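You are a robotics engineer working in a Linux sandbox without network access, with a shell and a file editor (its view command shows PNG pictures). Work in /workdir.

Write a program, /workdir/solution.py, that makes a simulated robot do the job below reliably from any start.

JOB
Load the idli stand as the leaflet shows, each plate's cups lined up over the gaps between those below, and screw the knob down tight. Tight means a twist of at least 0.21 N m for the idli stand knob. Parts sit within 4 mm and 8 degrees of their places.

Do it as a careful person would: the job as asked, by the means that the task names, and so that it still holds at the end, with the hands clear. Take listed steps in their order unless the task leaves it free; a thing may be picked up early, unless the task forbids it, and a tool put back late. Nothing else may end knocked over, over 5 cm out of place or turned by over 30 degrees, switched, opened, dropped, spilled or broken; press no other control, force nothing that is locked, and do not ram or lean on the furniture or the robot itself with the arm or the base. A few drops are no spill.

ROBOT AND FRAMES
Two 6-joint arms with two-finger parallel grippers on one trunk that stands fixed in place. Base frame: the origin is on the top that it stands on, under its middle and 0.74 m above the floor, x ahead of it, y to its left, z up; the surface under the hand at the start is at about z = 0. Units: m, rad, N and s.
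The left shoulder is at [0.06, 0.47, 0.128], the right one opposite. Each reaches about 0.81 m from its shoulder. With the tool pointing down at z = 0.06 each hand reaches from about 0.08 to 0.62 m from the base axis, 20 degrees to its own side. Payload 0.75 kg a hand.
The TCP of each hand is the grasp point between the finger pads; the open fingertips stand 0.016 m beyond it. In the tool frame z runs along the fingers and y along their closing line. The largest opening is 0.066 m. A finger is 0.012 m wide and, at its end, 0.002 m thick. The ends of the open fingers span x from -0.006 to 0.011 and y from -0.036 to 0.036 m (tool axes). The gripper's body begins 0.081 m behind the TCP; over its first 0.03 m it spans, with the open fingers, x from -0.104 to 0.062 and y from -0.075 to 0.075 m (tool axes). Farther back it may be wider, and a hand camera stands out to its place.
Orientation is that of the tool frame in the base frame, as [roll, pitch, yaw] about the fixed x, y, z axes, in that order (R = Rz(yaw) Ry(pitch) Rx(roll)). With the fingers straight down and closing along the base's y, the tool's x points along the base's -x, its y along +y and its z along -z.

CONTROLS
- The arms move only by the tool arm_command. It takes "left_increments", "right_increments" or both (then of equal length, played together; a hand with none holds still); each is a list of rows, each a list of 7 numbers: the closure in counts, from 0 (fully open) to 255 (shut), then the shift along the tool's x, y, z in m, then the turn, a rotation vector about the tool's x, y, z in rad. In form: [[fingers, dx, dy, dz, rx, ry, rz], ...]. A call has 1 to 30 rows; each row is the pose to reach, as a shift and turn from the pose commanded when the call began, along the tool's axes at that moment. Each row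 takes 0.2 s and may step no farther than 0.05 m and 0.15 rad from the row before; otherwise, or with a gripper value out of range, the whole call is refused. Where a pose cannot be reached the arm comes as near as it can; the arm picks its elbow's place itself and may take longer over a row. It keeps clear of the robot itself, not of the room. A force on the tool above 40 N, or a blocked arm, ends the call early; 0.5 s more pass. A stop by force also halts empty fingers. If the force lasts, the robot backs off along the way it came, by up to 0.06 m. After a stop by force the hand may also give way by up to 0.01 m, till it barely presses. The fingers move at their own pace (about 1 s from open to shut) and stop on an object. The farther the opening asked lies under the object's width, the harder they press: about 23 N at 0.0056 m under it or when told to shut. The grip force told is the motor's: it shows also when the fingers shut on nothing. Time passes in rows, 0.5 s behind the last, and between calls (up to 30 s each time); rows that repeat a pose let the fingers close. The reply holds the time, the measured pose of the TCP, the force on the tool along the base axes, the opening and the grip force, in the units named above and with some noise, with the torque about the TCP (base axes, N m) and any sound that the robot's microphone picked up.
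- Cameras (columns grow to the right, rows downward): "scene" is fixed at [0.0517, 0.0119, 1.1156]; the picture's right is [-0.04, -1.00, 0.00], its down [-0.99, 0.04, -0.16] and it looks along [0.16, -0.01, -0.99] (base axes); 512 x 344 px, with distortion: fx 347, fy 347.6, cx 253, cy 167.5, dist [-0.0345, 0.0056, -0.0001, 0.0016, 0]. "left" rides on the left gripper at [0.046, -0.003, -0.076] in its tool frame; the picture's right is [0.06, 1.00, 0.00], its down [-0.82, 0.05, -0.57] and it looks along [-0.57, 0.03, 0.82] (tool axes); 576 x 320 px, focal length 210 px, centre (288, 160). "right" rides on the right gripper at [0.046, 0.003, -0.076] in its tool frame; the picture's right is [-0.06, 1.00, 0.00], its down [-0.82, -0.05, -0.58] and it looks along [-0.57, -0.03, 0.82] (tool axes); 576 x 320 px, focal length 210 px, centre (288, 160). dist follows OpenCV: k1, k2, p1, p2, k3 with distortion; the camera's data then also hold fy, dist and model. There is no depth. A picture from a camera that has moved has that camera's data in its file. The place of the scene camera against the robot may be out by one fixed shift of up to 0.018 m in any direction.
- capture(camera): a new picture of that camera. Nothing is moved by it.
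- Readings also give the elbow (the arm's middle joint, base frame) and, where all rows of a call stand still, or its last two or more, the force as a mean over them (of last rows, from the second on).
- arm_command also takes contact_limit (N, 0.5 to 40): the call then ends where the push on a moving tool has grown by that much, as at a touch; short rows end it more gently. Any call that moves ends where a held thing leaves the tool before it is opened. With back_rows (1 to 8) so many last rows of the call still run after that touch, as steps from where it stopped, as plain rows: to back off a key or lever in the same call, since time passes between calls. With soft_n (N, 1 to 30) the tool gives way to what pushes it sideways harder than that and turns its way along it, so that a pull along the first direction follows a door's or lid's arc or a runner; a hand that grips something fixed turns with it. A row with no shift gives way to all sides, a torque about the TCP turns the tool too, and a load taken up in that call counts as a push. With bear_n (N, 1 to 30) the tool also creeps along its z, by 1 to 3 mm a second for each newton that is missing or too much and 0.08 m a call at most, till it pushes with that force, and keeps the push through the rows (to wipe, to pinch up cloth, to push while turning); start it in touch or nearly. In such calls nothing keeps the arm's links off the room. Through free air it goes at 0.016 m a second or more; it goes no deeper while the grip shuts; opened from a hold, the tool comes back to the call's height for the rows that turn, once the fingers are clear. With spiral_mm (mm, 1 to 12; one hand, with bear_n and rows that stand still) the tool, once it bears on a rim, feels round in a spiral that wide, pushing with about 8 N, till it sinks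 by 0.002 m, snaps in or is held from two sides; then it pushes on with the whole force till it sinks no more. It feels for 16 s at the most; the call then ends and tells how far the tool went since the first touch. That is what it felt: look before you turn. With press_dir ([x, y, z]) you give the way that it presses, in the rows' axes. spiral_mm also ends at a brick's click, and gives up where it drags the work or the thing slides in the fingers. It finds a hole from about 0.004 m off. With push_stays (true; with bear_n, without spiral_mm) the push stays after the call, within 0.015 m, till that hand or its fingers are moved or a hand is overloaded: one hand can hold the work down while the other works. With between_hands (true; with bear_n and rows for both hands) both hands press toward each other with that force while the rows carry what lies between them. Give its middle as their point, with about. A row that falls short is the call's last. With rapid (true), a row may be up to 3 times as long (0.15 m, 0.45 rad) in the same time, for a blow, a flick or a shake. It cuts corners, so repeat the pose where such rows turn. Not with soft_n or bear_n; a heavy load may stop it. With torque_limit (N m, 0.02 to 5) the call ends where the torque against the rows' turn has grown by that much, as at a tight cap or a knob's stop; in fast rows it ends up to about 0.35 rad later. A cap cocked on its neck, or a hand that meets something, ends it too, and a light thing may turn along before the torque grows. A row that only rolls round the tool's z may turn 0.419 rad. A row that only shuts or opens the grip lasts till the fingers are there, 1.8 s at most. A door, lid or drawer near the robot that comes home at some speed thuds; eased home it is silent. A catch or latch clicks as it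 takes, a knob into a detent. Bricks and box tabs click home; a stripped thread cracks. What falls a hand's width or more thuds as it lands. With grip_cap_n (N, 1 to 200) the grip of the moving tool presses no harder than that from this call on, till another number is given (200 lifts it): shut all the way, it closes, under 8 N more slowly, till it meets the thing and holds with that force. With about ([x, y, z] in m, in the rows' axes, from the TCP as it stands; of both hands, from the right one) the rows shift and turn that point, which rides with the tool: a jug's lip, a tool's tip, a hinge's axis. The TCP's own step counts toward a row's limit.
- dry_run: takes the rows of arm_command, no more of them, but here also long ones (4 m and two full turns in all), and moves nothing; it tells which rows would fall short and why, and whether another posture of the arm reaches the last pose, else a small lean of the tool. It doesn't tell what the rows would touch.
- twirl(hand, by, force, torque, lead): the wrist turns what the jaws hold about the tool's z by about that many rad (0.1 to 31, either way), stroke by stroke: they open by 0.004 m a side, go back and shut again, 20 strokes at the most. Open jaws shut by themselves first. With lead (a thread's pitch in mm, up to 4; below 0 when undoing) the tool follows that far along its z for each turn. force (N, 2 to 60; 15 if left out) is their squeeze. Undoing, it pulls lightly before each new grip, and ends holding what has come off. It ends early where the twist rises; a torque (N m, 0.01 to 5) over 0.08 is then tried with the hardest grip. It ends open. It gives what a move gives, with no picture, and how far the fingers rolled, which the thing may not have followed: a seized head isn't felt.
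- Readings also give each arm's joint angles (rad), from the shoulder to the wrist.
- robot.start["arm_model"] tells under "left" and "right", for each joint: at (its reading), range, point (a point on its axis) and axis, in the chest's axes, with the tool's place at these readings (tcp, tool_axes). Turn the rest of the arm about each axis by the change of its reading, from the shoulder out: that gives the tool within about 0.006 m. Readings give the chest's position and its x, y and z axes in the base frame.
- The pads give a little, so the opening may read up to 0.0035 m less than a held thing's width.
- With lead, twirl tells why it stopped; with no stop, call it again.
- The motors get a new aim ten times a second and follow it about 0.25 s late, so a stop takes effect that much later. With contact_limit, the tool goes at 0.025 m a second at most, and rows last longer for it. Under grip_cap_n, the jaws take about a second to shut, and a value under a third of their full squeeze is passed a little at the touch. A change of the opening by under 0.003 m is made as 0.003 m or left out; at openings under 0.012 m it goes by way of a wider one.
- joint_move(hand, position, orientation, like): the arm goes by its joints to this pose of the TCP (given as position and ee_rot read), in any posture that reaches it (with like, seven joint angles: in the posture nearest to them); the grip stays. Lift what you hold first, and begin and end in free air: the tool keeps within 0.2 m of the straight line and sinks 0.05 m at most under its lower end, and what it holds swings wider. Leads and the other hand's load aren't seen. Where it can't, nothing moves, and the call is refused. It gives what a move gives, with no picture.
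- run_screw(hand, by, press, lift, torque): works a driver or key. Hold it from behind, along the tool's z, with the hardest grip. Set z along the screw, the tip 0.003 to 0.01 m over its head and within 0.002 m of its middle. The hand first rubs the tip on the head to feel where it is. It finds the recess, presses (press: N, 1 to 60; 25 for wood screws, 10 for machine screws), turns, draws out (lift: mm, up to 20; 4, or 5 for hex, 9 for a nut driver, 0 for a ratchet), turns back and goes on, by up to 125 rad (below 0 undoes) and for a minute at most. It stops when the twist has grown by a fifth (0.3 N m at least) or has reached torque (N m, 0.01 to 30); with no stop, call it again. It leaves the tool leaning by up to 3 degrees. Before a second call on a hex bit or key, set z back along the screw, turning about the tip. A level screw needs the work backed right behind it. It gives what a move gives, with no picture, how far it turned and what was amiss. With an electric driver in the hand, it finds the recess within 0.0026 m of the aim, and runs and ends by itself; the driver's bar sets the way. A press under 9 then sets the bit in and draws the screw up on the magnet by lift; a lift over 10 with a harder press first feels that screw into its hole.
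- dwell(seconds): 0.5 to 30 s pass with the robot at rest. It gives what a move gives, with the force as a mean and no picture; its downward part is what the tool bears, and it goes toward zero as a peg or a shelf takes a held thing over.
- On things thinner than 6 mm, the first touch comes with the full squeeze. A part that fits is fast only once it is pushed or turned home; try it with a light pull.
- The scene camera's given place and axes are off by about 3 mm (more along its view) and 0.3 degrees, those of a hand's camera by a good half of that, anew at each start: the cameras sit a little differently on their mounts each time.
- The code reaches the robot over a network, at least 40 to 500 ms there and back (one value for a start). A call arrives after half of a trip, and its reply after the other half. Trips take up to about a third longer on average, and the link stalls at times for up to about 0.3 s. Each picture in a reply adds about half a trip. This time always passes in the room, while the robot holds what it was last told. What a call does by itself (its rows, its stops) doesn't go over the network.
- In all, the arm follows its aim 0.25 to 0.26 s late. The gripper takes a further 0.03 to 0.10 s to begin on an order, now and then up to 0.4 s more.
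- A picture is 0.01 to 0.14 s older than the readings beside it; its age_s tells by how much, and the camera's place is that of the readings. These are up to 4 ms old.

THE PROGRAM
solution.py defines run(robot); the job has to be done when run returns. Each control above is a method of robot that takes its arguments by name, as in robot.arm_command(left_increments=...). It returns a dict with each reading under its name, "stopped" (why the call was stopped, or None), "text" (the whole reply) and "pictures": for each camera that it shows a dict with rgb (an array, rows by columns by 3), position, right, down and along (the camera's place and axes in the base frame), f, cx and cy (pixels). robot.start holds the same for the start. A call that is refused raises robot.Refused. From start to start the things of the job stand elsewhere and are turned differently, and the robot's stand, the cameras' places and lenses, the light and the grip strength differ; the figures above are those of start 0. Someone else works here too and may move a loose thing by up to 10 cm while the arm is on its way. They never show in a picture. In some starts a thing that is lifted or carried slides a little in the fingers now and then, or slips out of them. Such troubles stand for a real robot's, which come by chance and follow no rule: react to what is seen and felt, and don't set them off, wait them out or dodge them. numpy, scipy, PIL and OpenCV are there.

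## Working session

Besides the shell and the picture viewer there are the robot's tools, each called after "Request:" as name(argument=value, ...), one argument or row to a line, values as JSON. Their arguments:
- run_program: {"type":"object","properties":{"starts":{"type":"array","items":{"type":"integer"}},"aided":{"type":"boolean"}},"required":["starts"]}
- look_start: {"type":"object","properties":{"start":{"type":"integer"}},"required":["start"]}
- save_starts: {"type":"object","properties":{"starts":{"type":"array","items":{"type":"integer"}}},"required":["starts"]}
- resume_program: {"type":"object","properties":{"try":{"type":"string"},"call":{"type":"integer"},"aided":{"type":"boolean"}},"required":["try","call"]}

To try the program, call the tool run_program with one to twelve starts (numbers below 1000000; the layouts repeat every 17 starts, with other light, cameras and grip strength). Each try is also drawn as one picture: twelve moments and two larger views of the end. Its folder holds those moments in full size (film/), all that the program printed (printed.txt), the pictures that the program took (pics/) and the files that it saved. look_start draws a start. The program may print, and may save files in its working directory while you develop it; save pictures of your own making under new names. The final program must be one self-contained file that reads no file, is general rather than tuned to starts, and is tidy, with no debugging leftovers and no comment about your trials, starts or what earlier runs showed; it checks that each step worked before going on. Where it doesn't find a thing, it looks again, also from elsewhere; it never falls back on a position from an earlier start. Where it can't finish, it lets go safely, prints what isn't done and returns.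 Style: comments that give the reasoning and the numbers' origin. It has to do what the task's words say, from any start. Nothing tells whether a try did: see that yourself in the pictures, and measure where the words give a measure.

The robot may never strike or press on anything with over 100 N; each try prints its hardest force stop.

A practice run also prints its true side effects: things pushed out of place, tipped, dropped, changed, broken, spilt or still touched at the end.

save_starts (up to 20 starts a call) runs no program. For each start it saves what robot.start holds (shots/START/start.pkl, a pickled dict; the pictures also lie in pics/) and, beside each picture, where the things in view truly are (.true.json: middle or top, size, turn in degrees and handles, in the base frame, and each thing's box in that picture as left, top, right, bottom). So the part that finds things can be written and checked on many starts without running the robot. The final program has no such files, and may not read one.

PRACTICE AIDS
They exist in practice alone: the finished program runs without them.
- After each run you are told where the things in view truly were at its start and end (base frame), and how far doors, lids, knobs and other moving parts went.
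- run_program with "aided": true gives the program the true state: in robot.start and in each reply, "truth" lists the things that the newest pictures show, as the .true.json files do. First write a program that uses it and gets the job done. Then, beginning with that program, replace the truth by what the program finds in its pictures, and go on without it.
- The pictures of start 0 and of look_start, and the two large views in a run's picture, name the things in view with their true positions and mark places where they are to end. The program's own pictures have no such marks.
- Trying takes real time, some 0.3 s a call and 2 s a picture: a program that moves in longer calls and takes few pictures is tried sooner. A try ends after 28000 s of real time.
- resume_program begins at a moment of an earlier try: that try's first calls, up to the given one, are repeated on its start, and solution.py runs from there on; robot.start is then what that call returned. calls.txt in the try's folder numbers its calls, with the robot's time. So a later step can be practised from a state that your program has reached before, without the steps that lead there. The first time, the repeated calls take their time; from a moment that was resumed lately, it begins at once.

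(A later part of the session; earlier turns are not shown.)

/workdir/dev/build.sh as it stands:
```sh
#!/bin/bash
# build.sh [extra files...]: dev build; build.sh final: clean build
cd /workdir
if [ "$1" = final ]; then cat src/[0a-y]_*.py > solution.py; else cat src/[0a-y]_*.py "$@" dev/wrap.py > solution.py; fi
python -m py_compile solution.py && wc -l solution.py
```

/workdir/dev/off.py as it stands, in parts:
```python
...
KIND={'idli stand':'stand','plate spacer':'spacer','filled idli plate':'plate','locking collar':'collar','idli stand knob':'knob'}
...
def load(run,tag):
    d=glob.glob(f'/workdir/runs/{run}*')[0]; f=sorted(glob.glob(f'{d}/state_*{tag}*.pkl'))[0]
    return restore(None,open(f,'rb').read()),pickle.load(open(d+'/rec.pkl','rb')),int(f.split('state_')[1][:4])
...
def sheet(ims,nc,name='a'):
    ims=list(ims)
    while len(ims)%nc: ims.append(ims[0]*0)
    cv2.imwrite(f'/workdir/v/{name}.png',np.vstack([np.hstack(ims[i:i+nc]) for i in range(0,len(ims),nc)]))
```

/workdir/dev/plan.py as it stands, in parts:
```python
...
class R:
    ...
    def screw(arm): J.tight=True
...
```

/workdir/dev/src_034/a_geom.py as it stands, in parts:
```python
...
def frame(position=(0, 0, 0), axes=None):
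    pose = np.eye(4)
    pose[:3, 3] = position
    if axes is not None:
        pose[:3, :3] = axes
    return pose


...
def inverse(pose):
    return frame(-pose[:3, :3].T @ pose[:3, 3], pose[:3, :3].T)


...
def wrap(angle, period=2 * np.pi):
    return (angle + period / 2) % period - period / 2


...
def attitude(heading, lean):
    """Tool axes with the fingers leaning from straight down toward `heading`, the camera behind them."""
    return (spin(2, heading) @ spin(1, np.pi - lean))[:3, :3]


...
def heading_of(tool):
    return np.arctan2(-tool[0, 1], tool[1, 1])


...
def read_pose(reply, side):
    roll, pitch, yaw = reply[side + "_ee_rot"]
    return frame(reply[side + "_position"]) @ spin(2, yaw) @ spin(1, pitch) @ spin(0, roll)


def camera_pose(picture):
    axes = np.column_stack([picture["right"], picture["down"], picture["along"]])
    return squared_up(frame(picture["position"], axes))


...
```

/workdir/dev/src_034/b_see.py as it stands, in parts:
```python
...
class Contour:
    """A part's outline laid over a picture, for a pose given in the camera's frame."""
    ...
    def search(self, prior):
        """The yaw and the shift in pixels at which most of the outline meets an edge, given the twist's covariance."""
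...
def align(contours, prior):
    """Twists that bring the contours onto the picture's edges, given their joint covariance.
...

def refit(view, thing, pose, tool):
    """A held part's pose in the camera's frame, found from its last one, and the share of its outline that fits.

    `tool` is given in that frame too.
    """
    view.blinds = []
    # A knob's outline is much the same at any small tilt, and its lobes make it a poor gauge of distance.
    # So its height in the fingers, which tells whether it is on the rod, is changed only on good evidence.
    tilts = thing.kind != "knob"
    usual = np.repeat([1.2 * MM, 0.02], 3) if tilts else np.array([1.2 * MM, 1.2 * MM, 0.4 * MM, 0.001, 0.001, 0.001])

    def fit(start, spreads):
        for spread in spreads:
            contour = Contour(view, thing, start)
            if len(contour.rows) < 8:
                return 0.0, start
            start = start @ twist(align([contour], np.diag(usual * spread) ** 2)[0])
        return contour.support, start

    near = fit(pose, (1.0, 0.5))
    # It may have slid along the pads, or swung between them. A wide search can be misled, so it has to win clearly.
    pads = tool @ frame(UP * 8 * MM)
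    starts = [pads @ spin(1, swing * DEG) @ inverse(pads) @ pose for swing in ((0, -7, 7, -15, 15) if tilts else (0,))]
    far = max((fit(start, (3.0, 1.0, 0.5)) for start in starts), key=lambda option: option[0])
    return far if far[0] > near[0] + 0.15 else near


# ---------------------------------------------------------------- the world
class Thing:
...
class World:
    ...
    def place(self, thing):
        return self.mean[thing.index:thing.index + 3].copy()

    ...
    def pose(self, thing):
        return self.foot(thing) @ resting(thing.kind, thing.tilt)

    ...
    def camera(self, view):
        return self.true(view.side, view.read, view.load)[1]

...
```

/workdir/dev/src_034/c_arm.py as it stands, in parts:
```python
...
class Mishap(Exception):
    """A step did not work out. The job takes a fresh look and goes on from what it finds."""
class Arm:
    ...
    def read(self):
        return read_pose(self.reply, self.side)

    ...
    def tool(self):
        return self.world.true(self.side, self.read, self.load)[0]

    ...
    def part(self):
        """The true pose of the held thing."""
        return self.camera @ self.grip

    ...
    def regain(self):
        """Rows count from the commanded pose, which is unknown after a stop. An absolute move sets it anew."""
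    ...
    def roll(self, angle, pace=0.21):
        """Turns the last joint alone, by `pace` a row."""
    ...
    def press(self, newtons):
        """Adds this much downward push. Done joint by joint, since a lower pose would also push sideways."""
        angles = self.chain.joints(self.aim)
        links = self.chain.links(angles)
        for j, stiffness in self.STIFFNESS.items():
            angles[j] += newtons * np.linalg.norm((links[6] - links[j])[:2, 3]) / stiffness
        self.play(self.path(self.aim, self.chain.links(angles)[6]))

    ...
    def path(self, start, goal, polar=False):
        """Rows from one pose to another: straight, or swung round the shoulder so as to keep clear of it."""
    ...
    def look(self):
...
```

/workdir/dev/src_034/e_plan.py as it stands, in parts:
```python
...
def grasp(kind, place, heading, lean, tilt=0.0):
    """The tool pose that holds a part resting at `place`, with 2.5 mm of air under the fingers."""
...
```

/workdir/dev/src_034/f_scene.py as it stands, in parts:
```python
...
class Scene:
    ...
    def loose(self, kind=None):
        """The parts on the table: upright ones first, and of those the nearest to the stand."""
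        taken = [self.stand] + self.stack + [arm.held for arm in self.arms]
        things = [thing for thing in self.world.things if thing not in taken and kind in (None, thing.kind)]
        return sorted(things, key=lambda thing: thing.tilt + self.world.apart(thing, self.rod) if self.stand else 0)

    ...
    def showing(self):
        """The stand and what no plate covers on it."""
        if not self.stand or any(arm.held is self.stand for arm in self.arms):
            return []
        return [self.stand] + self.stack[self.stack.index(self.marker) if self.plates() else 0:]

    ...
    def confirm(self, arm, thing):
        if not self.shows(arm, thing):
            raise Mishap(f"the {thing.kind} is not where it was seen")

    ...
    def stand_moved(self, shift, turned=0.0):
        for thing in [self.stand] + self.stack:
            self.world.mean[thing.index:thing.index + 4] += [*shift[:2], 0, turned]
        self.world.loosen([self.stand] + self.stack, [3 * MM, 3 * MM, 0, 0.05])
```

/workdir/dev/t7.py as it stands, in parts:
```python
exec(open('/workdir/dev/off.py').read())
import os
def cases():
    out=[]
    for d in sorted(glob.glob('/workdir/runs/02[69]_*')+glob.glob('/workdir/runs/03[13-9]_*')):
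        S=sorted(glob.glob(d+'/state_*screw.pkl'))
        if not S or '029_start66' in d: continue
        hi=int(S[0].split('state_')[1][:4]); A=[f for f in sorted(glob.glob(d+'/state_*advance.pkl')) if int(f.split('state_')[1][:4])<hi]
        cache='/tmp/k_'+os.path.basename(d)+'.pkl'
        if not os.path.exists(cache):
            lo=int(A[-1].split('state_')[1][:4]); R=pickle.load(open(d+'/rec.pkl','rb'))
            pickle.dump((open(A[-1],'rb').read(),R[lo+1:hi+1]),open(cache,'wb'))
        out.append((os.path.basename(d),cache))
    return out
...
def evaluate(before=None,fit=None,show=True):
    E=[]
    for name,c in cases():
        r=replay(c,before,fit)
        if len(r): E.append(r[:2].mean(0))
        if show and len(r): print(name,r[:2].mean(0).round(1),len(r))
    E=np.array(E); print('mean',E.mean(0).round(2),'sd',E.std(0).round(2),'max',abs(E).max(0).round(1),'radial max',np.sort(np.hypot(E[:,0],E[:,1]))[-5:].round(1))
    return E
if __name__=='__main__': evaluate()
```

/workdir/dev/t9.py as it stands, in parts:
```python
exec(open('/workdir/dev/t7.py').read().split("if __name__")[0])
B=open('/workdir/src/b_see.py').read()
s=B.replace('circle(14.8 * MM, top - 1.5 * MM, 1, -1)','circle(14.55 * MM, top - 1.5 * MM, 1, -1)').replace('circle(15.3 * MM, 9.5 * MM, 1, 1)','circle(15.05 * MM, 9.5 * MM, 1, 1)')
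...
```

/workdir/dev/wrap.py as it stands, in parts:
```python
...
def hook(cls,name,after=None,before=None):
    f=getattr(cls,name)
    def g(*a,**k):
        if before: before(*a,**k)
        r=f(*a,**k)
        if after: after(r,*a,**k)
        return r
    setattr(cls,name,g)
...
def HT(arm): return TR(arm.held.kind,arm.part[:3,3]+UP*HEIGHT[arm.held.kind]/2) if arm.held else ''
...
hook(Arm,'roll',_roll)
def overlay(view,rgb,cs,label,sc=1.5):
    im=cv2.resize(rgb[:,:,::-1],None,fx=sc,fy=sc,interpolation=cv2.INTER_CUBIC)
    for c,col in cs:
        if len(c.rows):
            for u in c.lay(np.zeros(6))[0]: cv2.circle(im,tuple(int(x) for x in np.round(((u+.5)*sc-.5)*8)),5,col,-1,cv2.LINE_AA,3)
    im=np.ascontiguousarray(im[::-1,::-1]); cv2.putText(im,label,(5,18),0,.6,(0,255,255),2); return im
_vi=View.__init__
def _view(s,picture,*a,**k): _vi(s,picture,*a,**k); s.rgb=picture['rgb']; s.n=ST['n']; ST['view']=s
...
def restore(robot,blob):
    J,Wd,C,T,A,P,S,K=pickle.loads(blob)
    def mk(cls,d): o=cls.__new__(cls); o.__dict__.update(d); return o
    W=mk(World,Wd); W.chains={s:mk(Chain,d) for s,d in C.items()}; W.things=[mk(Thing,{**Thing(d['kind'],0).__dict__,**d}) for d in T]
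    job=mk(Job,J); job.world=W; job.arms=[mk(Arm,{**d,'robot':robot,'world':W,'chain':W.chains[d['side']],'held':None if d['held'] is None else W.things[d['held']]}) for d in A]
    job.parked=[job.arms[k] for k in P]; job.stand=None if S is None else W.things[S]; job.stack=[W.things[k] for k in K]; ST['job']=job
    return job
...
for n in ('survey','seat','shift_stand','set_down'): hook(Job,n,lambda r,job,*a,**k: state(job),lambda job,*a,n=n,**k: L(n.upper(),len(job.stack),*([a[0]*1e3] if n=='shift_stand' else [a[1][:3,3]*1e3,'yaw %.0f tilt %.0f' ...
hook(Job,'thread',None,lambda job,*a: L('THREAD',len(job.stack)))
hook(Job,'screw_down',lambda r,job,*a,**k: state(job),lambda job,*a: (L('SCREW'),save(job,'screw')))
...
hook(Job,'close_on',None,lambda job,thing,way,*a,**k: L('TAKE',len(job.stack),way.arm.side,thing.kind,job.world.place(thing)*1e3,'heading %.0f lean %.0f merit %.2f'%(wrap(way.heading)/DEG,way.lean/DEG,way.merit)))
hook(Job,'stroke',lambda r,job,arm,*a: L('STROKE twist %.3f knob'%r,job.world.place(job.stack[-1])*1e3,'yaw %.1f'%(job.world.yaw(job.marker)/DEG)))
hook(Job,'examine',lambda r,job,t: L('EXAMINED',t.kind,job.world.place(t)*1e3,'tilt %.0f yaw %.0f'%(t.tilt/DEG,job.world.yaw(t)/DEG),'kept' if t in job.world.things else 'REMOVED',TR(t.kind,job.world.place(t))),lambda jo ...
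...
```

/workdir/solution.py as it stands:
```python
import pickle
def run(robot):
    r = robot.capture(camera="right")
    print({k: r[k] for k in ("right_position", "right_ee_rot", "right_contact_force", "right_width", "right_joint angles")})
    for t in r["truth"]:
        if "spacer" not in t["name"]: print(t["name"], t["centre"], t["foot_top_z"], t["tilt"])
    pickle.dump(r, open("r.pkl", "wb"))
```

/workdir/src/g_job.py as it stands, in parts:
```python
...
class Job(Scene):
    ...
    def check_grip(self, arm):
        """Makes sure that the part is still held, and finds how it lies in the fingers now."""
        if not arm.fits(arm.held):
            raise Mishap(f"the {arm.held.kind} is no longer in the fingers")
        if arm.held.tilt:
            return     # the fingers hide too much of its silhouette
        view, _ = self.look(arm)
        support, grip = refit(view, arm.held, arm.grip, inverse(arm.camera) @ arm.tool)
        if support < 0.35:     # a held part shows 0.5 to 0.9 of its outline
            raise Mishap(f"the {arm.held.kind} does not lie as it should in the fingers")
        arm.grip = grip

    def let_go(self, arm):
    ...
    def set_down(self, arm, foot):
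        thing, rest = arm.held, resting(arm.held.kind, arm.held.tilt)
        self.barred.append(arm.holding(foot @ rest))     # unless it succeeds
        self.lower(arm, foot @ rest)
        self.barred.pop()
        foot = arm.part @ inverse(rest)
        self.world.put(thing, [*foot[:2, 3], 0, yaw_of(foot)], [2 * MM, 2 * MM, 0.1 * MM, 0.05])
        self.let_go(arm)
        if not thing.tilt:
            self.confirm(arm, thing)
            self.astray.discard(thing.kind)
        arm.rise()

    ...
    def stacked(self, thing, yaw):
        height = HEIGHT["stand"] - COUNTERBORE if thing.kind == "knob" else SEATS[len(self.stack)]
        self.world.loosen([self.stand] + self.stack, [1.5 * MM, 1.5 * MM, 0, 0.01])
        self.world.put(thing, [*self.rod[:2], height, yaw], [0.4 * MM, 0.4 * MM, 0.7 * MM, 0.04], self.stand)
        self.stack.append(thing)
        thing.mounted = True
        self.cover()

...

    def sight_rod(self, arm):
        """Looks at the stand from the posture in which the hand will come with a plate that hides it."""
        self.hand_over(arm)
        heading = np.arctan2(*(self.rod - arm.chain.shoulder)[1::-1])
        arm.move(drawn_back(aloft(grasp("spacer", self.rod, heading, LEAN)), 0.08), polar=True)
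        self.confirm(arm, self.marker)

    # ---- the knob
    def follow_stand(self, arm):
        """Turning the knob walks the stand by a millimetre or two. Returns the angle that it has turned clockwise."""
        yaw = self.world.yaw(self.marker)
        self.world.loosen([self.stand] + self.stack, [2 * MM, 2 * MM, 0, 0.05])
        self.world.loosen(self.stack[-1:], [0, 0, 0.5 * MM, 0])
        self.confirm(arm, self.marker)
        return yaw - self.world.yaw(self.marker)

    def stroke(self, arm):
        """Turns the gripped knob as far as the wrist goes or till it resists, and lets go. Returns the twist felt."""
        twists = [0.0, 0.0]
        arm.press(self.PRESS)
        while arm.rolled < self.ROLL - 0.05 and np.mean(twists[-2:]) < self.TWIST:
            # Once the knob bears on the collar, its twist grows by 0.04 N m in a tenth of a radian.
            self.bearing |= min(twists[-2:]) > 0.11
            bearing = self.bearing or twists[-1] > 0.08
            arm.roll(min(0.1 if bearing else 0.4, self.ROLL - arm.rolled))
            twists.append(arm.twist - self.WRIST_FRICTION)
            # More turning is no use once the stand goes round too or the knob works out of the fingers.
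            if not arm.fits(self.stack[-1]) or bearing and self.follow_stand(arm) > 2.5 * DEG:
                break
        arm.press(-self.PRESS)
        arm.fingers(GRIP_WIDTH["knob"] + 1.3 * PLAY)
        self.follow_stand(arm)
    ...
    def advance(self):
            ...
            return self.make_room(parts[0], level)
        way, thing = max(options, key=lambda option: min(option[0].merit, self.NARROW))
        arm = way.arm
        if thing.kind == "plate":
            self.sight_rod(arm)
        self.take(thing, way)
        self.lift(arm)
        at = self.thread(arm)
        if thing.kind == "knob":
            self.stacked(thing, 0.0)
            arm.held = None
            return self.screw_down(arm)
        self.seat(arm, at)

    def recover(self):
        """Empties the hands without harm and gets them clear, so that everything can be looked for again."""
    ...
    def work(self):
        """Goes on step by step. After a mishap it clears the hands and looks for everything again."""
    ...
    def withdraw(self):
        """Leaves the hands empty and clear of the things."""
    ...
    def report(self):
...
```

```bash
cd /workdir; dev/build.sh; cat dev/off.py; grep -A26 "TAKE 9" runs/038_start214/trace.txt | grep -v " step " | cut -c1-200; grep -A14 "THREAD 9" runs/038_start214/trace.txt | cut -c1-200; ls runs/038_start214/*.pkl; ls runs/039_start214/pics | tail -3
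```

```text
1883 solution.py
import pickle,glob,sys
exec(''.join(open(f).read() for f in sorted(glob.glob('/workdir/src/[a-g]_*.py'))))
_w=open('/workdir/dev/wrap.py').read(); exec(_w[_w.index('def restore'):_w.index("hook(Scene,'__init__'")]); ST={}
KIND={'idli stand':'stand','plate spacer':'spacer','filled idli plate':'plate','locking collar':'collar','idli stand knob':'knob'}
np.set_printoptions(precision=3,suppress=True,linewidth=200)
def load(run,tag):
    d=glob.glob(f'/workdir/runs/{run}*')[0]; f=sorted(glob.glob(f'{d}/state_*{tag}*.pkl'))[0]
    return restore(None,open(f,'rb').read()),pickle.load(open(d+'/rec.pkl','rb')),int(f.split('state_')[1][:4])
def views(job,R,lo,hi=10**6):
    out=[]
    for n,(name,kw,o) in enumerate(R):
        if name=='capture' and lo<=n<=hi and kw['camera']!='scene':
            s=kw['camera']; p=dict(o['pictures'][s]); p['rgb']=cv2.imdecode(p['rgb'],1)
            w=next(x[2][s+'_width'] for x in R[n::-1] if isinstance(x[2],dict) and s+'_width' in x[2])
            v=View(p,s,job.world.chains[s],w,0.0); v.rgb=p['rgb']; v.n=n; out.append(v)
    return out
def truth(R):
    T={}
    return [o['truth'] for _,_,o in R if isinstance(o,dict) and o.get('truth')][-1]
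def sheet(ims,nc,name='a'):
    ims=list(ims)
    while len(ims)%nc: ims.append(ims[0]*0)
    cv2.imwrite(f'/workdir/v/{name}.png',np.vstack([np.hstack(ims[i:i+nc]) for i in range(0,len(ims),nc)]))
[520 736] TAKE 9 right knob [ 211.41 -179.12    0.09] heading 0 lean 0 merit 0.64
[521 742]  move l [220. 370. 270.] miss [-1.03  0.61  3.19] q [-0.48 -0.42  1.78 -0.1   1.72  0.84] 
[522 747]  move r [ 211.41 -179.12  210.  ] miss [-0.31 -1.26 -0.77] q [1.09 0.08 1.58 0.04 1.46 1.09] 
[523 747]  watch l dtool [-0.01 -0.04 -0.02] seen pl*92(0.9) missed 
[524 750]  move r [ 211.41 -179.12   67.59] miss [0.27 1.4  0.91] q [1.09 0.23 1.9  0.04 0.99 1.09] 
[525 750]  look r dtool [-0.04 -0.01  0.06] seen kn87 missed 
[528 752]  look r dtool [-0.    0.   -0.18] seen kn97 missed 
[532 758]  fingers r 0.000 w 30.6 f 25.6
[534 760]  move r [ 211.03 -178.73   54.28] miss [-0.08 -0.1  -0.37] q [1.09 0.25 1.92 0.04 0.94 1.1 ] <knob [0.211, -0.177] z0.031 y170.0 t0>
[535 760]  look r dtool [0. 0. 0.] seen  missed 
[535 760]  grip knob d [ 0.6  -0.18  0.23] [-0.  0.  0.] support 1.00 n 38 in tool [ 0.01 -0.82 21.93] axis [ 0.  0. -1.] w 30.6 tilt 0.1 <knob [0.211, -0.177] z0.031 y170.0 t0>
[536 763]  move r [ 210.96 -178.83  210.  ] miss [-0.9  -1.34  0.62] q [1.09 0.08 1.57 0.04 1.47 1.1 ] <knob [0.21, -0.179] z0.187 y170.0 t0>
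[536 763] THREAD 9
[537 768]  move r [ 279.75 -136.68  210.  ] miss [-0.69 -1.28 -1.78] q [ 0.98  0.32  1.29  0.04  1.52 -0.05] <knob [0.278, -0.135] z0.185 y-130.0 t1>
[538 768]  look r dtool [ 0.02  0.02 -0.07] seen pl*69 missed 
[538 768]  grip knob d [ 0.58  0.04 -0.27] [-0.  0.  0.] support 1.00 n 40 in tool [ 0.24 -1.36 22.11] axis [ 0.  0. -1.] w 30.6 tilt 0.4 <knob [0.278, -0.135] z0.185 y-130.0 t1>
[539 768]  watch l dtool [-0.   -0.05 -0.02] seen pl*93(0.9) missed 
[540 770]  move r [334.56 -41.11 210.  ] miss [-0.22 -0.68 -3.01] q [ 1.    0.77  0.59  0.04  1.76 -0.04] <knob [0.333, -0.039] z0.184 y-131.0 t1>
[542 772]  look r dtool [ 0.06 -0.02  0.02] seen pl*50 co*86 missed 
[542 772]  grip knob d [-0.34  0.26 -0.23] [-0.  0. -0.] support 1.00 n 39 in tool [-0.15 -1.19 22.34] axis [ 0.  0. -1.] w 30.6 tilt 0.4 <knob [0.333, -0.038] z0.169 y-131.0 t0>
[536 763] THREAD 9
[537 768]  move r [ 279.75 -136.68  210.  ] miss [-0.69 -1.28 -1.78] q [ 0.98  0.32  1.29  0.04  1.52 -0.05] <knob [0.278, -0.135] z0.185 y-130.0 t1>
[538 768]  look r dtool [ 0.02  0.02 -0.07] seen pl*69 missed 
[538 768]  grip knob d [ 0.58  0.04 -0.27] [-0.  0.  0.] support 1.00 n 40 in tool [ 0.24 -1.36 22.11] axis [ 0.  0. -1.] w 30.6 tilt 0.4 <knob [0.278, -0.135] z0.185 y-130.0 t1>
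[539 768]  watch l dtool [-0.   -0.05 -0.02] seen pl*93(0.9) missed 
[540 770]  move r [334.56 -41.11 210.  ] miss [-0.22 -0.68 -3.01] q [ 1.    0.77  0.59  0.04  1.76 -0.04] <knob [0.333, -0.039] z0.184 y-131.0 t1>
[541 772]   step r z 198.1 miss [ 0.17  0.73 -6.43] [-0.33  0.12 -0.2 ] F [16.7 25.1  8.6] w 30.6 <knob [0.333, -0.038] z0.169 y-131.0 t0>
[542 772]  look r dtool [ 0.06 -0.02  0.02] seen pl*50 co*86 missed 
[542 772]  grip knob d [-0.34  0.26 -0.23] [-0.  0. -0.] support 1.00 n 39 in tool [-0.15 -1.19 22.34] axis [ 0.  0. -1.] w 30.6 tilt 0.4 <knob [0.333, -0.038] z0.169 y-131.0 t0>
[543 773]   step r z 193.3 miss [ 0.58  1.27 -2.84] [-0.33  0.12 -0.21] F [15.6 24.8  8.1] w 30.6 <knob [0.333, -0.038] z0.167 y-131.0 t0>
[544 774]   step r z 189.3 miss [ 0.29  0.47 -1.28] [ 0.    0.13 -0.16] F [15.4 25.5  7.9] w 30.6 <knob [0.333, -0.038] z0.165 y-131.0 t0>
[545 774]  look r dtool [ 0.06  0.02 -0.11] seen pl*52 missed 
[545 774]  grip knob d [-0.09  0.11 -0.26] [-0.  0.  0.] support 1.00 n 39 in tool [-0.32 -1.17 22.54] axis [ 0.  0. -1.] w 30.6 tilt 0.1 <knob [0.333, -0.038] z0.165 y-131.0 t0>
[546 775]   step r z 187.5 miss [ 0.19  0.56 -1.18] [-0.1   0.19 -0.16] F [16.2 24.3  7.9] w 30.6 <knob [0.333, -0.039] z0.164 y-131.0 t0>
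[547 777]   step r z 184.5 miss [ 0.2   0.36 -0.79] [-0.    0.13 -0.25] F [15.7 24.2  7.3] w 30.6 <knob [0.333, -0.039] z0.161 y-131.0 t0>
runs/038_start214/rec.pkl
runs/038_start214/state_0520_advance.pkl
runs/038_start214/state_0550_screw.pkl
runs/038_start214/state_0754_recover.pkl
867_right.json
867_right.png
```

```bash
cd /workdir; cat > dev/t12.py <<'E'
exec(open('/workdir/dev/off.py').read())
import json
w=open('/workdir/dev/wrap.py').read(); exec(w[w.index('def overlay'):w.index('_vi=View')])
def pic(n,side='right',run='037_start214'):
    f=f'/workdir/runs/{run}/pics/{n}_{side}'; p=json.load(open(f+'.json')); p['rgb']=cv2.imread(f+'.png')[:,:,::-1].copy(); return p
job=restore(None,open('/workdir/runs/038_start214/state_0520_advance.pkl','rb').read()); W=job.world; arm=job.arms[1]
class Fake:
    def capture(s,camera): return {'pictures':{camera:s.p}}
F=Fake()
for a in job.arms: a.robot=F
def setp(n,side='right',run='037_start214',width=None):
    a=job.arms[side=='right']; F.p=pic(n,side,run); read=camera_pose(F.p)@inverse(a.chain.mount)
    from scipy.spatial.transform import Rotation as Ro
    a.reply=dict(a.reply); a.reply[side+'_position']=read[:3,3]; a.reply[side+'_ee_rot']=Ro.from_matrix(read[:3,:3]).as_euler('xyz')
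    if width: a.reply[side+'_width']=width
    return a
print(job.rod,W.yaw(job.marker)/DEG)
knob=job.loose('knob')[0]
job.stand_moved(np.array([.334,-.040,0])-job.rod,(-44-(-46))*DEG)
for n,s,wd in ((782,'left',.066),(786,'left',.066)):
    v,seen=job.look(setp(n,s,width=wd)); print(n,[t.kind for t in seen],job.rod,W.yaw(job.marker)/DEG)
a=setp(793,width=.046); W.put(knob,[*(a.tool[:2,3]),0,0],[4*MM,4*MM,.1*MM,0])
for n,wd in ((788,.066),(793,.046)):
    v,seen=job.look(setp(n,width=wd)); print(n,[t.kind for t in seen],W.place(knob))
a=setp(805,width=.0306); arm.held=knob; t=arm.tool
arm.grip=inverse(arm.camera)@t@inverse(grasp('knob',np.zeros(3),heading_of(t),0.0))
ims=[]
for n in (805,808,812,815,829,832,847,850,'x'):
    a=setp(n) if n!='x' else setp(867,run='039_start214')
    v,seen=job.look(a); sup,arm.grip=refit(v,knob,arm.grip,inverse(arm.camera)@arm.tool)
    cs=[Contour(v,t,inverse(W.camera(v))@W.pose(t)) for t in job.showing()]
    for c in cs:
        if len(c.rows): align([c],np.eye(6)*1e-12)
    print(n,[t.kind for t in seen],[round(c.support,2) for c in cs],'rod',job.rod[:2]*1e3,'yaw %.1f'%(W.yaw(job.marker)/DEG),'knob',arm.part[:3,3]*1e3,'in tool',(inverse(arm.tool)@arm.part)[:3,3]*1e3,'sup %.2f'%sup,'tool',arm.tool[:3,3]*1e3)
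    ims.append(overlay(v,F.p['rgb'],[(c,(0,255,0)) for c in cs]+[(Contour(v,knob,arm.grip),(255,0,255))],str(n),1.5)[:,180:-180])
sheet(ims[1:4]+ims[-3:],3)
E
python dev/t12.py
```

```text
[ 0.336 -0.042  0.   ] 45.02679611004167
782 ['plate', 'collar'] [ 0.336 -0.043  0.   ] 45.39903034068183
786 ['plate'] [ 0.336 -0.043  0.   ] 45.40279746261132
788 ['knob'] [ 0.178 -0.15   0.   ]
793 ['knob'] [ 0.178 -0.15   0.   ]
805 [] [0.0, 0.0, 0.0] rod [335.826 -42.964] yaw 45.4 knob [ 180.383 -150.771   30.016] in tool [-0.163 -1.329 22.33 ] sup 1.00 tool [ 179.101 -150.676   52.35 ]
808 ['plate'] [np.float64(1.0), np.float64(0.63), 0.0] rod [335.803 -43.169] yaw 45.4 knob [ 403.598 -132.726  180.471] in tool [ 0.084 -1.147 22.608] sup 1.00 tool [ 402.871 -133.168  203.092]
812 ['plate'] [np.float64(0.25), np.float64(0.45), np.float64(0.2)] rod [335.719 -43.386] yaw 45.6 knob [338.58  -43.833 165.043] in tool [-0.206 -1.358 22.864] sup 1.00 tool [337.85  -44.671 187.921]
815 ['plate'] [np.float64(0.0), np.float64(0.52), np.float64(0.18)] rod [335.669 -43.424] yaw 45.8 knob [337.11  -44.778 164.239] in tool [-0.325 -1.357 23.157] sup 1.00 tool [336.214 -45.823 187.397]
829 ['plate'] [np.float64(0.25), np.float64(0.55), np.float64(0.16)] rod [335.654 -43.463] yaw 45.9 knob [337.115 -44.676 166.691] in tool [-0.476 -1.379 23.37 ] sup 1.00 tool [336.514 -45.666 190.078]
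832 ['plate'] [np.float64(0.0), np.float64(0.55), np.float64(0.14)] rod [335.634 -43.493] yaw 45.9 knob [335.834 -47.316 162.19 ] in tool [-0.606 -1.348 23.524] sup 1.00 tool [335.166 -48.462 185.723]
847 ['plate'] [np.float64(0.0), np.float64(0.56), np.float64(0.22)] rod [335.619 -43.511] yaw 45.9 knob [334.885 -47.205 166.912] in tool [-0.705 -1.419 23.663] sup 1.00 tool [334.258 -48.408 190.589]
850 ['plate'] [np.float64(0.0), np.float64(0.57), np.float64(0.22)] rod [335.618 -43.518] yaw 46.0 knob [338.962 -46.689 164.171] in tool [-0.704 -1.376 23.754] sup 1.00 tool [338.304 -48.081 187.926]
x ['plate'] [np.float64(0.0), np.float64(0.54), np.float64(0.06)] rod [335.621 -43.51 ] yaw 46.0 knob [339.96  -49.688 150.993] in tool [-1.184 -0.935 23.882] sup 1.00 tool [339.863 -50.87  174.893]
```

View /workdir/v/a.png

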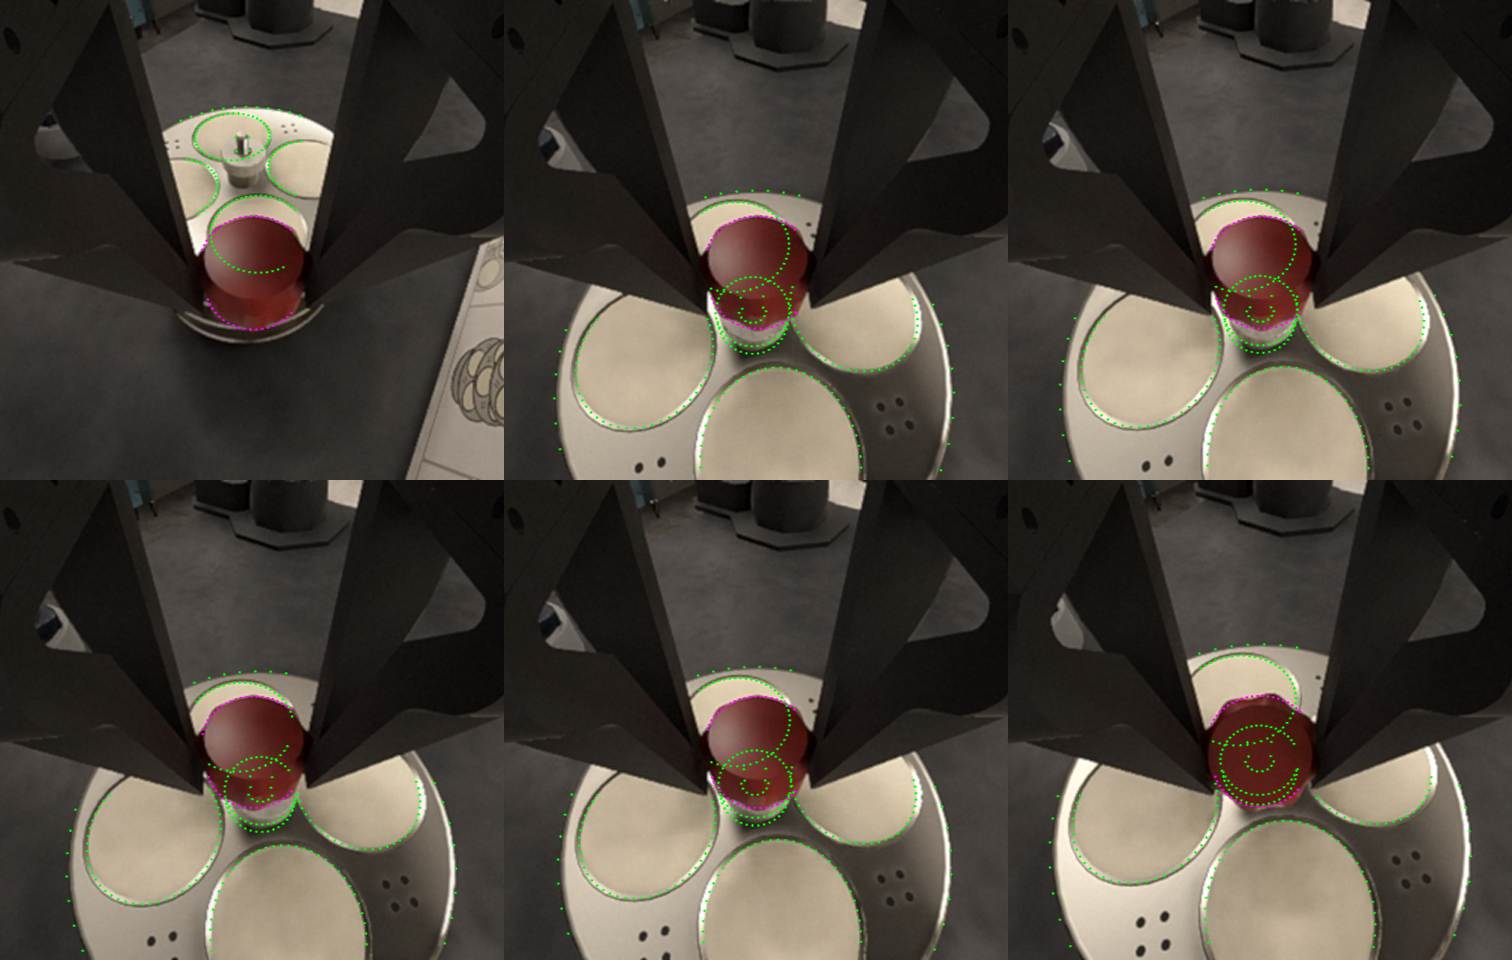

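```bash
cd /workdir; sed -i "s#glob.glob('/workdir/runs/03\[13-9\]_\*')#glob.glob('/workdir/runs/03[13458]_*')#" dev/t7.py; tail -n +51 dev/t7.py; cat > dev/t13.py <<'E'
exec(open('/workdir/dev/t7.py').read().split("if __name__")[0])
src=open('/workdir/src/b_see.py').read(); f=src[src.index('def refit'):src.index('# ---------------------------------------------------------------- the world')]
for z in ('0.4','0.1'):
    exec(f.replace('0.4 * MM, 0.001',z+' * MM, 0.001')); E=evaluate(show=False); print(z,'z errors',np.sort(E[:,2]).round(1))
E
python dev/t13.py
python - <<'E'
import glob,re,numpy as np
o=[]
for f in sorted(glob.glob('/workdir/runs/03[3458]*/trace.txt')):
    L=open(f).read().split('\n')
    for i,l in enumerate(L):
        if 'SCREW' in l and ' step ' in L[i-1]:
            m=re.search(r'miss \[(.*?)\]',L[i-1])[1].split(); z=re.search(r'z([\d.]+) y.* t(\d+)',L[i-1]); o.append((float(m[2]),float(z[1])*1e3,int(z[2]))); break
o=np.array(o); print(np.sort(o[:,0])); print(np.sort(o[:,1])); print(np.sort(o[:,2]))
E
```

```text
if __name__=='__main__': evaluate()
mean [-0.01 -0.09  0.44 29.88] sd [0.82 1.15 0.58 0.84] max [ 2.1  4.   1.8 31.6] radial max [2.3 2.5 2.6 3.4 4.1]
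0.4 z errors [-0.9 -0.6 -0.6 -0.4 -0.4 -0.3 -0.2 -0.2 -0.2 -0.2 -0.1 -0.1 -0.1 -0.   0.   0.1  0.1  0.1  0.2  0.2  0.2  0.3  0.3  0.3  0.3  0.3  0.4  0.4  0.4  0.4  0.4  0.6  0.7  0.7  0.7  0.7  0.7  0.8  0.8
  0.9  0.9  0.9  0.9  1.   1.   1.   1.   1.   1.2  1.2  1.2  1.3  1.5  1.6  1.8]
mean [-0.1  -0.1   0.65 29.88] sd [0.9  1.17 0.62 0.84] max [ 3.   4.1  3.  31.6] radial max [2.3 2.8 3.  3.5 4.2]
0.1 z errors [-1.9 -0.3 -0.2 -0.2 -0.1 -0.1  0.1  0.1  0.1  0.2  0.3  0.3  0.3  0.3  0.4  0.4  0.4  0.4  0.5  0.5  0.6  0.6  0.6  0.6  0.6  0.6  0.7  0.7  0.7  0.7  0.7  0.8  0.8  0.8  0.8  0.8  0.9  0.9  0.9
  0.9  0.9  1.   1.   1.   1.1  1.1  1.1  1.1  1.3  1.3  1.3  1.3  1.4  1.5  3. ]
[-2.91 -2.85 -2.13 -2.12 -1.92 -1.37 -1.35 -1.3  -1.28 -1.27 -1.16 -1.09
 -0.92 -0.9  -0.88 -0.88 -0.86 -0.83 -0.67 -0.63 -0.6  -0.51 -0.43 -0.38
 -0.23  0.18  0.25  0.34  0.66  0.7   0.73  0.95  1.17  1.2   1.42  1.43
  1.47]
[156. 156. 156. 156. 156. 156. 156. 156. 156. 156. 156. 156. 156. 156.
 156. 156. 156. 156. 156. 156. 156. 157. 157. 157. 157. 158. 158. 158.
 158. 158. 159. 159. 159. 160. 160. 161. 161.]
[0. 0. 0. 0. 0. 0. 0. 0. 0. 0. 0. 0. 0. 0. 0. 0. 0. 0. 0. 0. 0. 0. 0. 0.
 0. 0. 0. 0. 0. 0. 0. 0. 0. 0. 0. 1. 4.]
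```

```bash
cd /workdir; python - <<'E'
import glob,re,numpy as np
for f in sorted(glob.glob('/workdir/runs/03[3458]*/trace.txt')):
    L=open(f).read().split('\n')
    for i,l in enumerate(L):
        if 'SCREW' in l and ' step ' in L[i-1]:
            z=re.search(r'z([\d.]+) y.* t(\d+)',L[i-1])
            if float(z[1])>=.160:
                print(f)
                g=[x for x in L[:i] if ' grip ' in x][-1]; print(re.sub(r'axis.*w ','w ',g)[:170])
                for x in L[i-4:i]: print(re.sub(r'\] \[.*?\] F','] F',x)[:150])
                for x in L[i+1:i+4]: print(re.sub(r' T .*? st',' st',re.sub(r'\| pl.*\| co','| co',x))[:170])
            break
E
```

```text
/workdir/runs/033_start90/trace.txt
[802 1153]  grip knob d [ 0.2  -0.02  0.1 ] [-0.  0.  0.] support 1.00 n 40 in tool [-2.28  0.28 25.41] w 29.0 tilt 0.4 <knob [0.247, 0.036] z0.168 y0.0 t1>
[808 1161]   step l z 185.4 miss [-0.66  0.14  1.01] F [  3.3 -11.4   1.5] w 29.0 <knob [0.247, 0.038] z0.162 y0.0 t0>
[809 1162]   step l z 182.9 miss [-0.07 -0.56  2.68] F [  5.3 -13.6   4.9] w 29.0 <knob [0.247, 0.037] z0.161 y0.0 t1>
[810 1164]   step l z 182.9 miss [-0.27 -0.67  1.78] F [  7.  -16.1   4.9] w 29.0 <knob [0.247, 0.037] z0.161 y0.0 t1>
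[811 1165]   step l z 182.9 miss [-0.27 -0.88  1.17] F [  8.4 -16.7   5.7] w 29.0 <knob [0.247, 0.037] z0.16 y0.0 t1>
[813 1167]  roll 0.40 None [243.5  40.7 181.9] [ 2.4 -5.   1.7] st [0.248, 0.036] y-93 | co 0.14 y-147 | kn 0.158 y-23 t1
[814 1168]  roll 0.40 None [243.4  40.7 181.6] [ 4.5 -9.8  4.2] st [0.248, 0.036] y-93 | co 0.14 y-147 | kn 0.157 y-46 t1
[815 1170]  roll 0.40 None [243.2  40.8 181.4] [ 4.7 -8.8  5.6] st [0.248, 0.036] y-93 | co 0.14 y-147 | kn 0.157 y-69 t1
/workdir/runs/033_start92/trace.txt
[613 920]  grip knob d [-0.08  0.13 -0.36] [ 0.  0. -0.] support 0.95 n 37 in tool [-1.13  0.5  24.1 ] w 29.2 tilt 0.4 <knob [0.306, -0.031] z0.167 y99.0 t0>
[614 922]   step r z 189.1 miss [-0.1   0.54 -1.37] F [ -9.6 -15.1  -5.4] w 29.2 <knob [0.304, -0.03] z0.166 y99.0 t0>
[615 923]   step r z 186.1 miss [-0.19  0.83 -0.17] F [3.2 5.6 5.8] w 29.2 <knob [0.305, -0.029] z0.164 y99.0 t0>
[616 924]   step r z 184.1 miss [ 0.33  0.82 -1.57] F [5.7 7.8 7.3] w 29.2 <knob [0.305, -0.029] z0.161 y99.0 t0>
[617 925]   step r z 181.6 miss [0.63 0.52 0.73] F [10.3 19.3  5.5] w 29.2 <knob [0.305, -0.029] z0.161 y99.0 t0>
[619 927]  roll 0.40 None [308.  -29.1 177.6] [ 7.  12.5  4.9] st [0.306, -0.031] y-103 | co 0.14 y10 | kn 0.156 y76
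[620 929]  roll 0.40 None [308.  -29.1 177.6] [-0.5 -1.3 -3.8] st [0.306, -0.031] y-103 | co 0.14 y10 | kn 0.156 y53
[621 930]  roll 0.40 None [308.  -29.1 177.5] [ 0.2 -2.6 -4.5] st [0.306, -0.031] y-103 | co 0.14 y10 | kn 0.156 y30
/workdir/runs/033_start93/trace.txt
[605 957]  grip knob d [-0.01  0.25 -0.5 ] [-0. -0. -0.] support 1.00 n 39 in tool [-2.53 -0.97 24.3 ] w 29.7 tilt 0.3 <knob [0.333, -0.05] z0.167 y-57.0 t1>
[610 964]   step r z 189.3 miss [-0.1  -0.09 -0.64] F [0.3 0.3 3.6] w 29.4 <knob [0.333, -0.052] z0.168 y-57.0 t0>
[611 966]   step r z 186.3 miss [0.4  0.7  0.64] F [-4.6 -7.7  0.2] w 29.4 <knob [0.333, -0.051] z0.166 y-57.0 t0>
[612 967]   step r z 184.3 miss [ 0.12 -0.11  0.15] F [14.9 22.3  5.8] w 29.4 <knob [0.333, -0.052] z0.163 y-57.0 t0>
[613 969]   step r z 181.8 miss [0.02 0.08 0.95] F [14.4 22.2  6.4] w 29.4 <knob [0.333, -0.051] z0.161 y-57.0 t0>
[615 971]  roll 0.40 None [333.  -51.1 182. ] [1.9 3.2 0.8] st [0.334, -0.05] y-91 | co 0.14 y164 | kn 0.16 y-79 t1
[616 973]  roll 0.40 None [332.7 -51.3 182.1] [ 8.4 10.1  6. ] st [0.334, -0.05] y-91 | co 0.14 y164 | kn 0.16 y-102 t2
[617 974]  roll 0.40 None [332.5 -50.7 182.2] [5.2 6.8 4.4] st [0.334, -0.05] y-91 | co 0.14 y164 | kn 0.16 y-124 t2
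/workdir/runs/033_start94/trace.txt
[589 812]  grip knob d [-0.02 -0.02 -0.05] [-0.  0. -0.] support 0.97 n 36 in tool [ 0.35 -1.78 23.52] w 29.3 tilt 0.5 <knob [0.359, 0.047] z0.17 y52.0 t1>
[598 823]   step l z 185.5 miss [0.38 1.65 1.72] F [ 17.9 -25.    8. ] w 29.3 <knob [0.358, 0.049] z0.165 y52.0 t1>
[599 824]   step l z 185.5 miss [ 0.59  0.97 -1.67] F [-14.3  20.2  -9.8] w 29.3 <knob [0.358, 0.049] z0.162 y52.0 t0>
[600 825]   step l z 183.5 miss [ 0.7   0.47 -0.47] F [-10.4  16.3  -5.1] w 29.3 <knob [0.358, 0.048] z0.161 y52.0 t0>
[601 826]   step l z 181.0 miss [1.4  0.49 1.43] F [ 7.  -7.4 12.6] w 29.3 <knob [0.359, 0.048] z0.16 y52.0 t0>
[603 828]  roll 0.40 None [360.5  53.2 177.4] [-5.9 11.7  9.5] st [0.359, 0.049] y-165 | co 0.14 y113 | kn 0.156 y30
[604 830]  roll 0.40 None [360.4  52.8 177.3] [-0.7  3.1 13.3] st [0.359, 0.049] y-165 | co 0.14 y113 | kn 0.156 y7
[605 831]  roll 0.40 None [360.2  52.2 177.2] [-4.2  8.5  8.2] st [0.359, 0.049] y-165 | co 0.14 y113 | kn 0.156 y-16
```

```bash
cd /workdir; cat > dev/t14.py <<'E'
exec(open('/workdir/dev/off.py').read())
import os
rows=[]
for d in sorted(glob.glob('/workdir/runs/03[3458]_*')):
    S=sorted(glob.glob(d+'/state_*screw.pkl'))
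    if not S: continue
    n=int(S[0].split('state_')[1][:4]); job=restore(None,open(S[0],'rb').read()); R=pickle.load(open(d+'/rec.pkl','rb'))
    side=next(iter(R[n+1][1]))[:-11]; arm=next(a for a in job.arms if a.side==side); out=[]
    for k in (n,n+1,n+2):
        arm.reply=R[k][2]; m=(arm.part[:3,3]-job.rod-UP*(HEIGHT['stand']-COUNTERBORE))*1e3
        T=[t for t in R[k][2]['truth'] if KIND.get(t['name'])=='knob']
        out+=[np.hypot(*m[:2]),m[2],T[0]['foot_top_z'][0]*1e3]
    rows.append(out)
    if d[-12:].count('033_start93') or max(out[0],out[3])>3 or abs(out[4])>1.5: print(os.path.basename(d),np.round(out,1))
r=np.array(rows); print(len(r))
for k,nm in ((0,'lat before'),(3,'lat pressed'),(1,'z before'),(4,'z pressed'),(5,'true pressed')): print(nm,np.sort(r[:,k]).round(1))
E
python dev/t14.py
```

```text
033_start90 [  3.6   2.2 160.    3.4   0.6 158.    4.1  -0.  158. ]
033_start93 [  0.2   2.  161.    0.6   1.3 161.    0.5   1.2 160. ]
033_start94 [  1.6   2.4 160.    1.6   2.  160.    1.6  -2.7 156. ]
033_start96 [  0.7  -1.9 156.    0.8  -2.  156.    1.   -2.1 156. ]
034_start101 [  3.1  -0.3 156.    3.5  -0.5 156.    3.8  -0.5 156. ]
034_start106 [  4.3  -1.9 156.    4.4  -1.8 156.    4.   -1.6 156. ]
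035_start118 [  0.2   1.7 158.    0.2   1.6 158.    0.3   1.4 158. ]
37
lat before [0.1 0.2 0.2 0.2 0.2 0.3 0.3 0.3 0.4 0.4 0.5 0.7 0.7 0.8 0.8 0.8 1.  1.  1.  1.2 1.2 1.3 1.3 1.3 1.4 1.5 1.6 1.6 1.8 1.9 2.  2.1 2.2 2.8 3.1 3.6 4.3]
lat pressed [0.1 0.2 0.2 0.4 0.6 0.6 0.7 0.8 0.8 0.8 0.8 0.8 0.8 0.8 0.9 0.9 1.  1.  1.1 1.3 1.3 1.4 1.4 1.4 1.4 1.5 1.5 1.6 1.9 2.  2.1 2.1 2.2 2.7 3.4 3.5 4.4]
z before [-1.9 -1.9 -1.1 -1.1 -0.9 -0.4 -0.4 -0.3 -0.3 -0.3 -0.2 -0.1  0.1  0.1  0.1  0.1  0.1  0.2  0.3  0.4  0.4  0.5  0.6  0.6  0.8  1.2  1.2  1.3  1.7  1.7  1.7  2.   2.2  2.2  2.4  2.4  2.5]
z pressed [-2.  -1.8 -1.2 -1.1 -1.1 -1.  -0.7 -0.7 -0.6 -0.5 -0.5 -0.5 -0.4 -0.4 -0.3 -0.3 -0.3 -0.2 -0.2 -0.1 -0.   0.   0.2  0.2  0.3  0.3  0.3  0.4  0.4  0.5  0.6  0.8  1.2  1.3  1.4  1.6  2. ]
true pressed [156. 156. 156. 156. 156. 156. 156. 156. 156. 156. 156. 156. 156. 156. 156. 156. 156. 156. 156. 156. 156. 156. 156. 156. 156. 156. 157. 157. 157. 157. 158. 158. 158. 158. 159. 160. 161.]
```

```bash
cd /workdir; cp -r src dev/src_037; python - <<'E'
p='src/g_job.py'; s=open(p).read()
def sub(a,b):
    global s
    assert s.count(a)==1,a; s=s.replace(a,b)
sub('''        if support < 0.35:     # a held part shows 0.5 to 0.9 of its outline
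            raise Mishap(f"the {arm.held.kind} does not lie as it should in the fingers")
        arm.grip = grip
''','''        if support > 0.35:     # a held part shows 0.5 to 0.9 of its outline
            arm.grip = grip
        elif self.surveyed:     # after a mishap it has to be put down, however it lies
            raise Mishap(f"the {arm.held.kind} does not lie as it should in the fingers")
''')
sub('''        if not thing.tilt:
            self.confirm(arm, thing)
            self.astray.discard(thing.kind)
''','''        if self.surveyed and not thing.tilt:
            self.confirm(arm, thing)
            self.astray.discard(thing.kind)
''')
sub('''    # ---- the knob
''','''    # ---- the knob
    def try_knob(self, arm):
        """Makes sure by a push and a short turn that the held knob is on the rod: otherwise it would fall when let go.

        The hand also sinks if the knob meets the rod's tip off centre and swings between the pads. Then it
        gives way by a centimetre under the push. On the counterbore's floor, it stays within 2 mm of it.
        """
        arm.press(self.PRESS)
        arm.roll(0.8)
        above = arm.part[2, 3] - (HEIGHT["stand"] - COUNTERBORE)
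        arm.press(-self.PRESS)
        if not -4 * MM < above < 3 * MM:
            arm.roll(-0.8)
            arm.held.mounted = False
            raise Mishap("the knob has not gone onto the rod")

''')
sub('''        if thing.kind == "knob":
            self.stacked(thing, 0.0)
''','''        if thing.kind == "knob":
            self.try_knob(arm)
            self.stacked(thing, 0.0)
''')
open(p,'w').write(s)
E
cat >> dev/wrap.py <<'E'
E
python - <<'E'
p='/workdir/dev/wrap.py'; s=open(p).read()
s=s.replace("hook(Job,'thread',None","hook(Arm,'press',lambda r,arm,n: L(' press',n,'above %.1f'%((arm.part[2,3]-HEIGHT['stand']+COUNTERBORE)*1e3) if arm.held else '',HT(arm)), lambda arm,n: L(' before press',n,'above %.1f'%((arm.part[2,3]-HEIGHT['stand']+COUNTERBORE)*1e3),HT(arm)) if arm.held else None)\nhook(Job,'thread',None")
open(p,'w').write(s)
E
cat > dev/x7.py <<'E'

def run(robot):
    job=restore(robot,open('/workdir/runs/038_start214/state_0520_advance.pkl','rb').read()); W=job.world
    knob=job.loose('knob')[0]; arm=job.arms[1]; job.parked=[job.arms[0]]; job.astray.add('knob')
    for a in job.arms: a.reply=robot.start
    job.stand_moved(np.array([.3356,-.0435,0])-job.rod)
    arm.held=knob; arm.opening=0.0; t=arm.tool; knob.mounted=True
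    arm.grip=inverse(arm.camera)@t@frame([-.0007,-.0014,.0237])@inverse(frame(axes=attitude(heading_of(t),0)))
    for a in job.arms: a.regain()
    try:
        job.try_knob(arm); print('NOT CAUGHT')
    except Mishap as m:
        print(m); job.recover()
        job.work(); job.withdraw(); job.report()
E
dev/build.sh dev/x7.py
```

```text
1915 solution.py
```

Request:
resume_program(
  try="037_start214",
  call=806,
  aided=true,
)

```text
start 214: the program ran to its end; ended at 1790 s after 374 calls; force stops 0; side effects: none; picture: runs/041_start214/film.png
truly, at the start (base frame, m): idli stand middle [0.357, -0.01, 0.081], turned -83.0 degrees; plate spacer middle [0.202, 0.066, 0.009], turned 177.0 degrees; filled idli plate middle [0.4, 0.175, 0.014], turned -82.0 degrees; plate spacer middle [0.252, -0.213, 0.009], turned 160.0 degrees; filled idli plate middle [0.39, -0.191, 0.014], turned -102.0 degrees; plate spacer middle [0.15, -0.095, 0.009], turned -172.0 degrees; filled idli plate middle [0.249, 0.295, 0.014], turned -90.0 degrees; plate spacer middle [0.154, -0.235, 0.009], turned -132.0 degrees; filled idli plate middle [0.327, -0.371, 0.014], turned -121.0 degrees; locking collar middle [0.196, 0.136, 0.005], turned 35.0 degrees; idli stand knob middle [0.237, -0.13, 0.013], turned -71.0 degrees; idli stand leaflet middle [0.615, -0.035, 0.133], turned -90.0 degrees
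truly, at the end (base frame, m): idli stand middle [0.338, -0.036, 0.081], turned -85.0 degrees; filled idli plate middle [0.338, -0.036, 0.062], turned -48.0 degrees; filled idli plate middle [0.337, -0.036, 0.03], turned 177.0 degrees; filled idli plate middle [0.337, -0.036, 0.126], turned -50.0 degrees; filled idli plate middle [0.337, -0.035, 0.094], turned 176.0 degrees; locking collar middle [0.338, -0.036, 0.144], turned 75.0 degrees; idli stand knob middle [0.338, -0.036, 0.162], turned -123.0 degrees
the knob has not gone onto the rod
The stand is loaded and the knob is tight.
calls 374 t 1789.6 level 10 tight True
```

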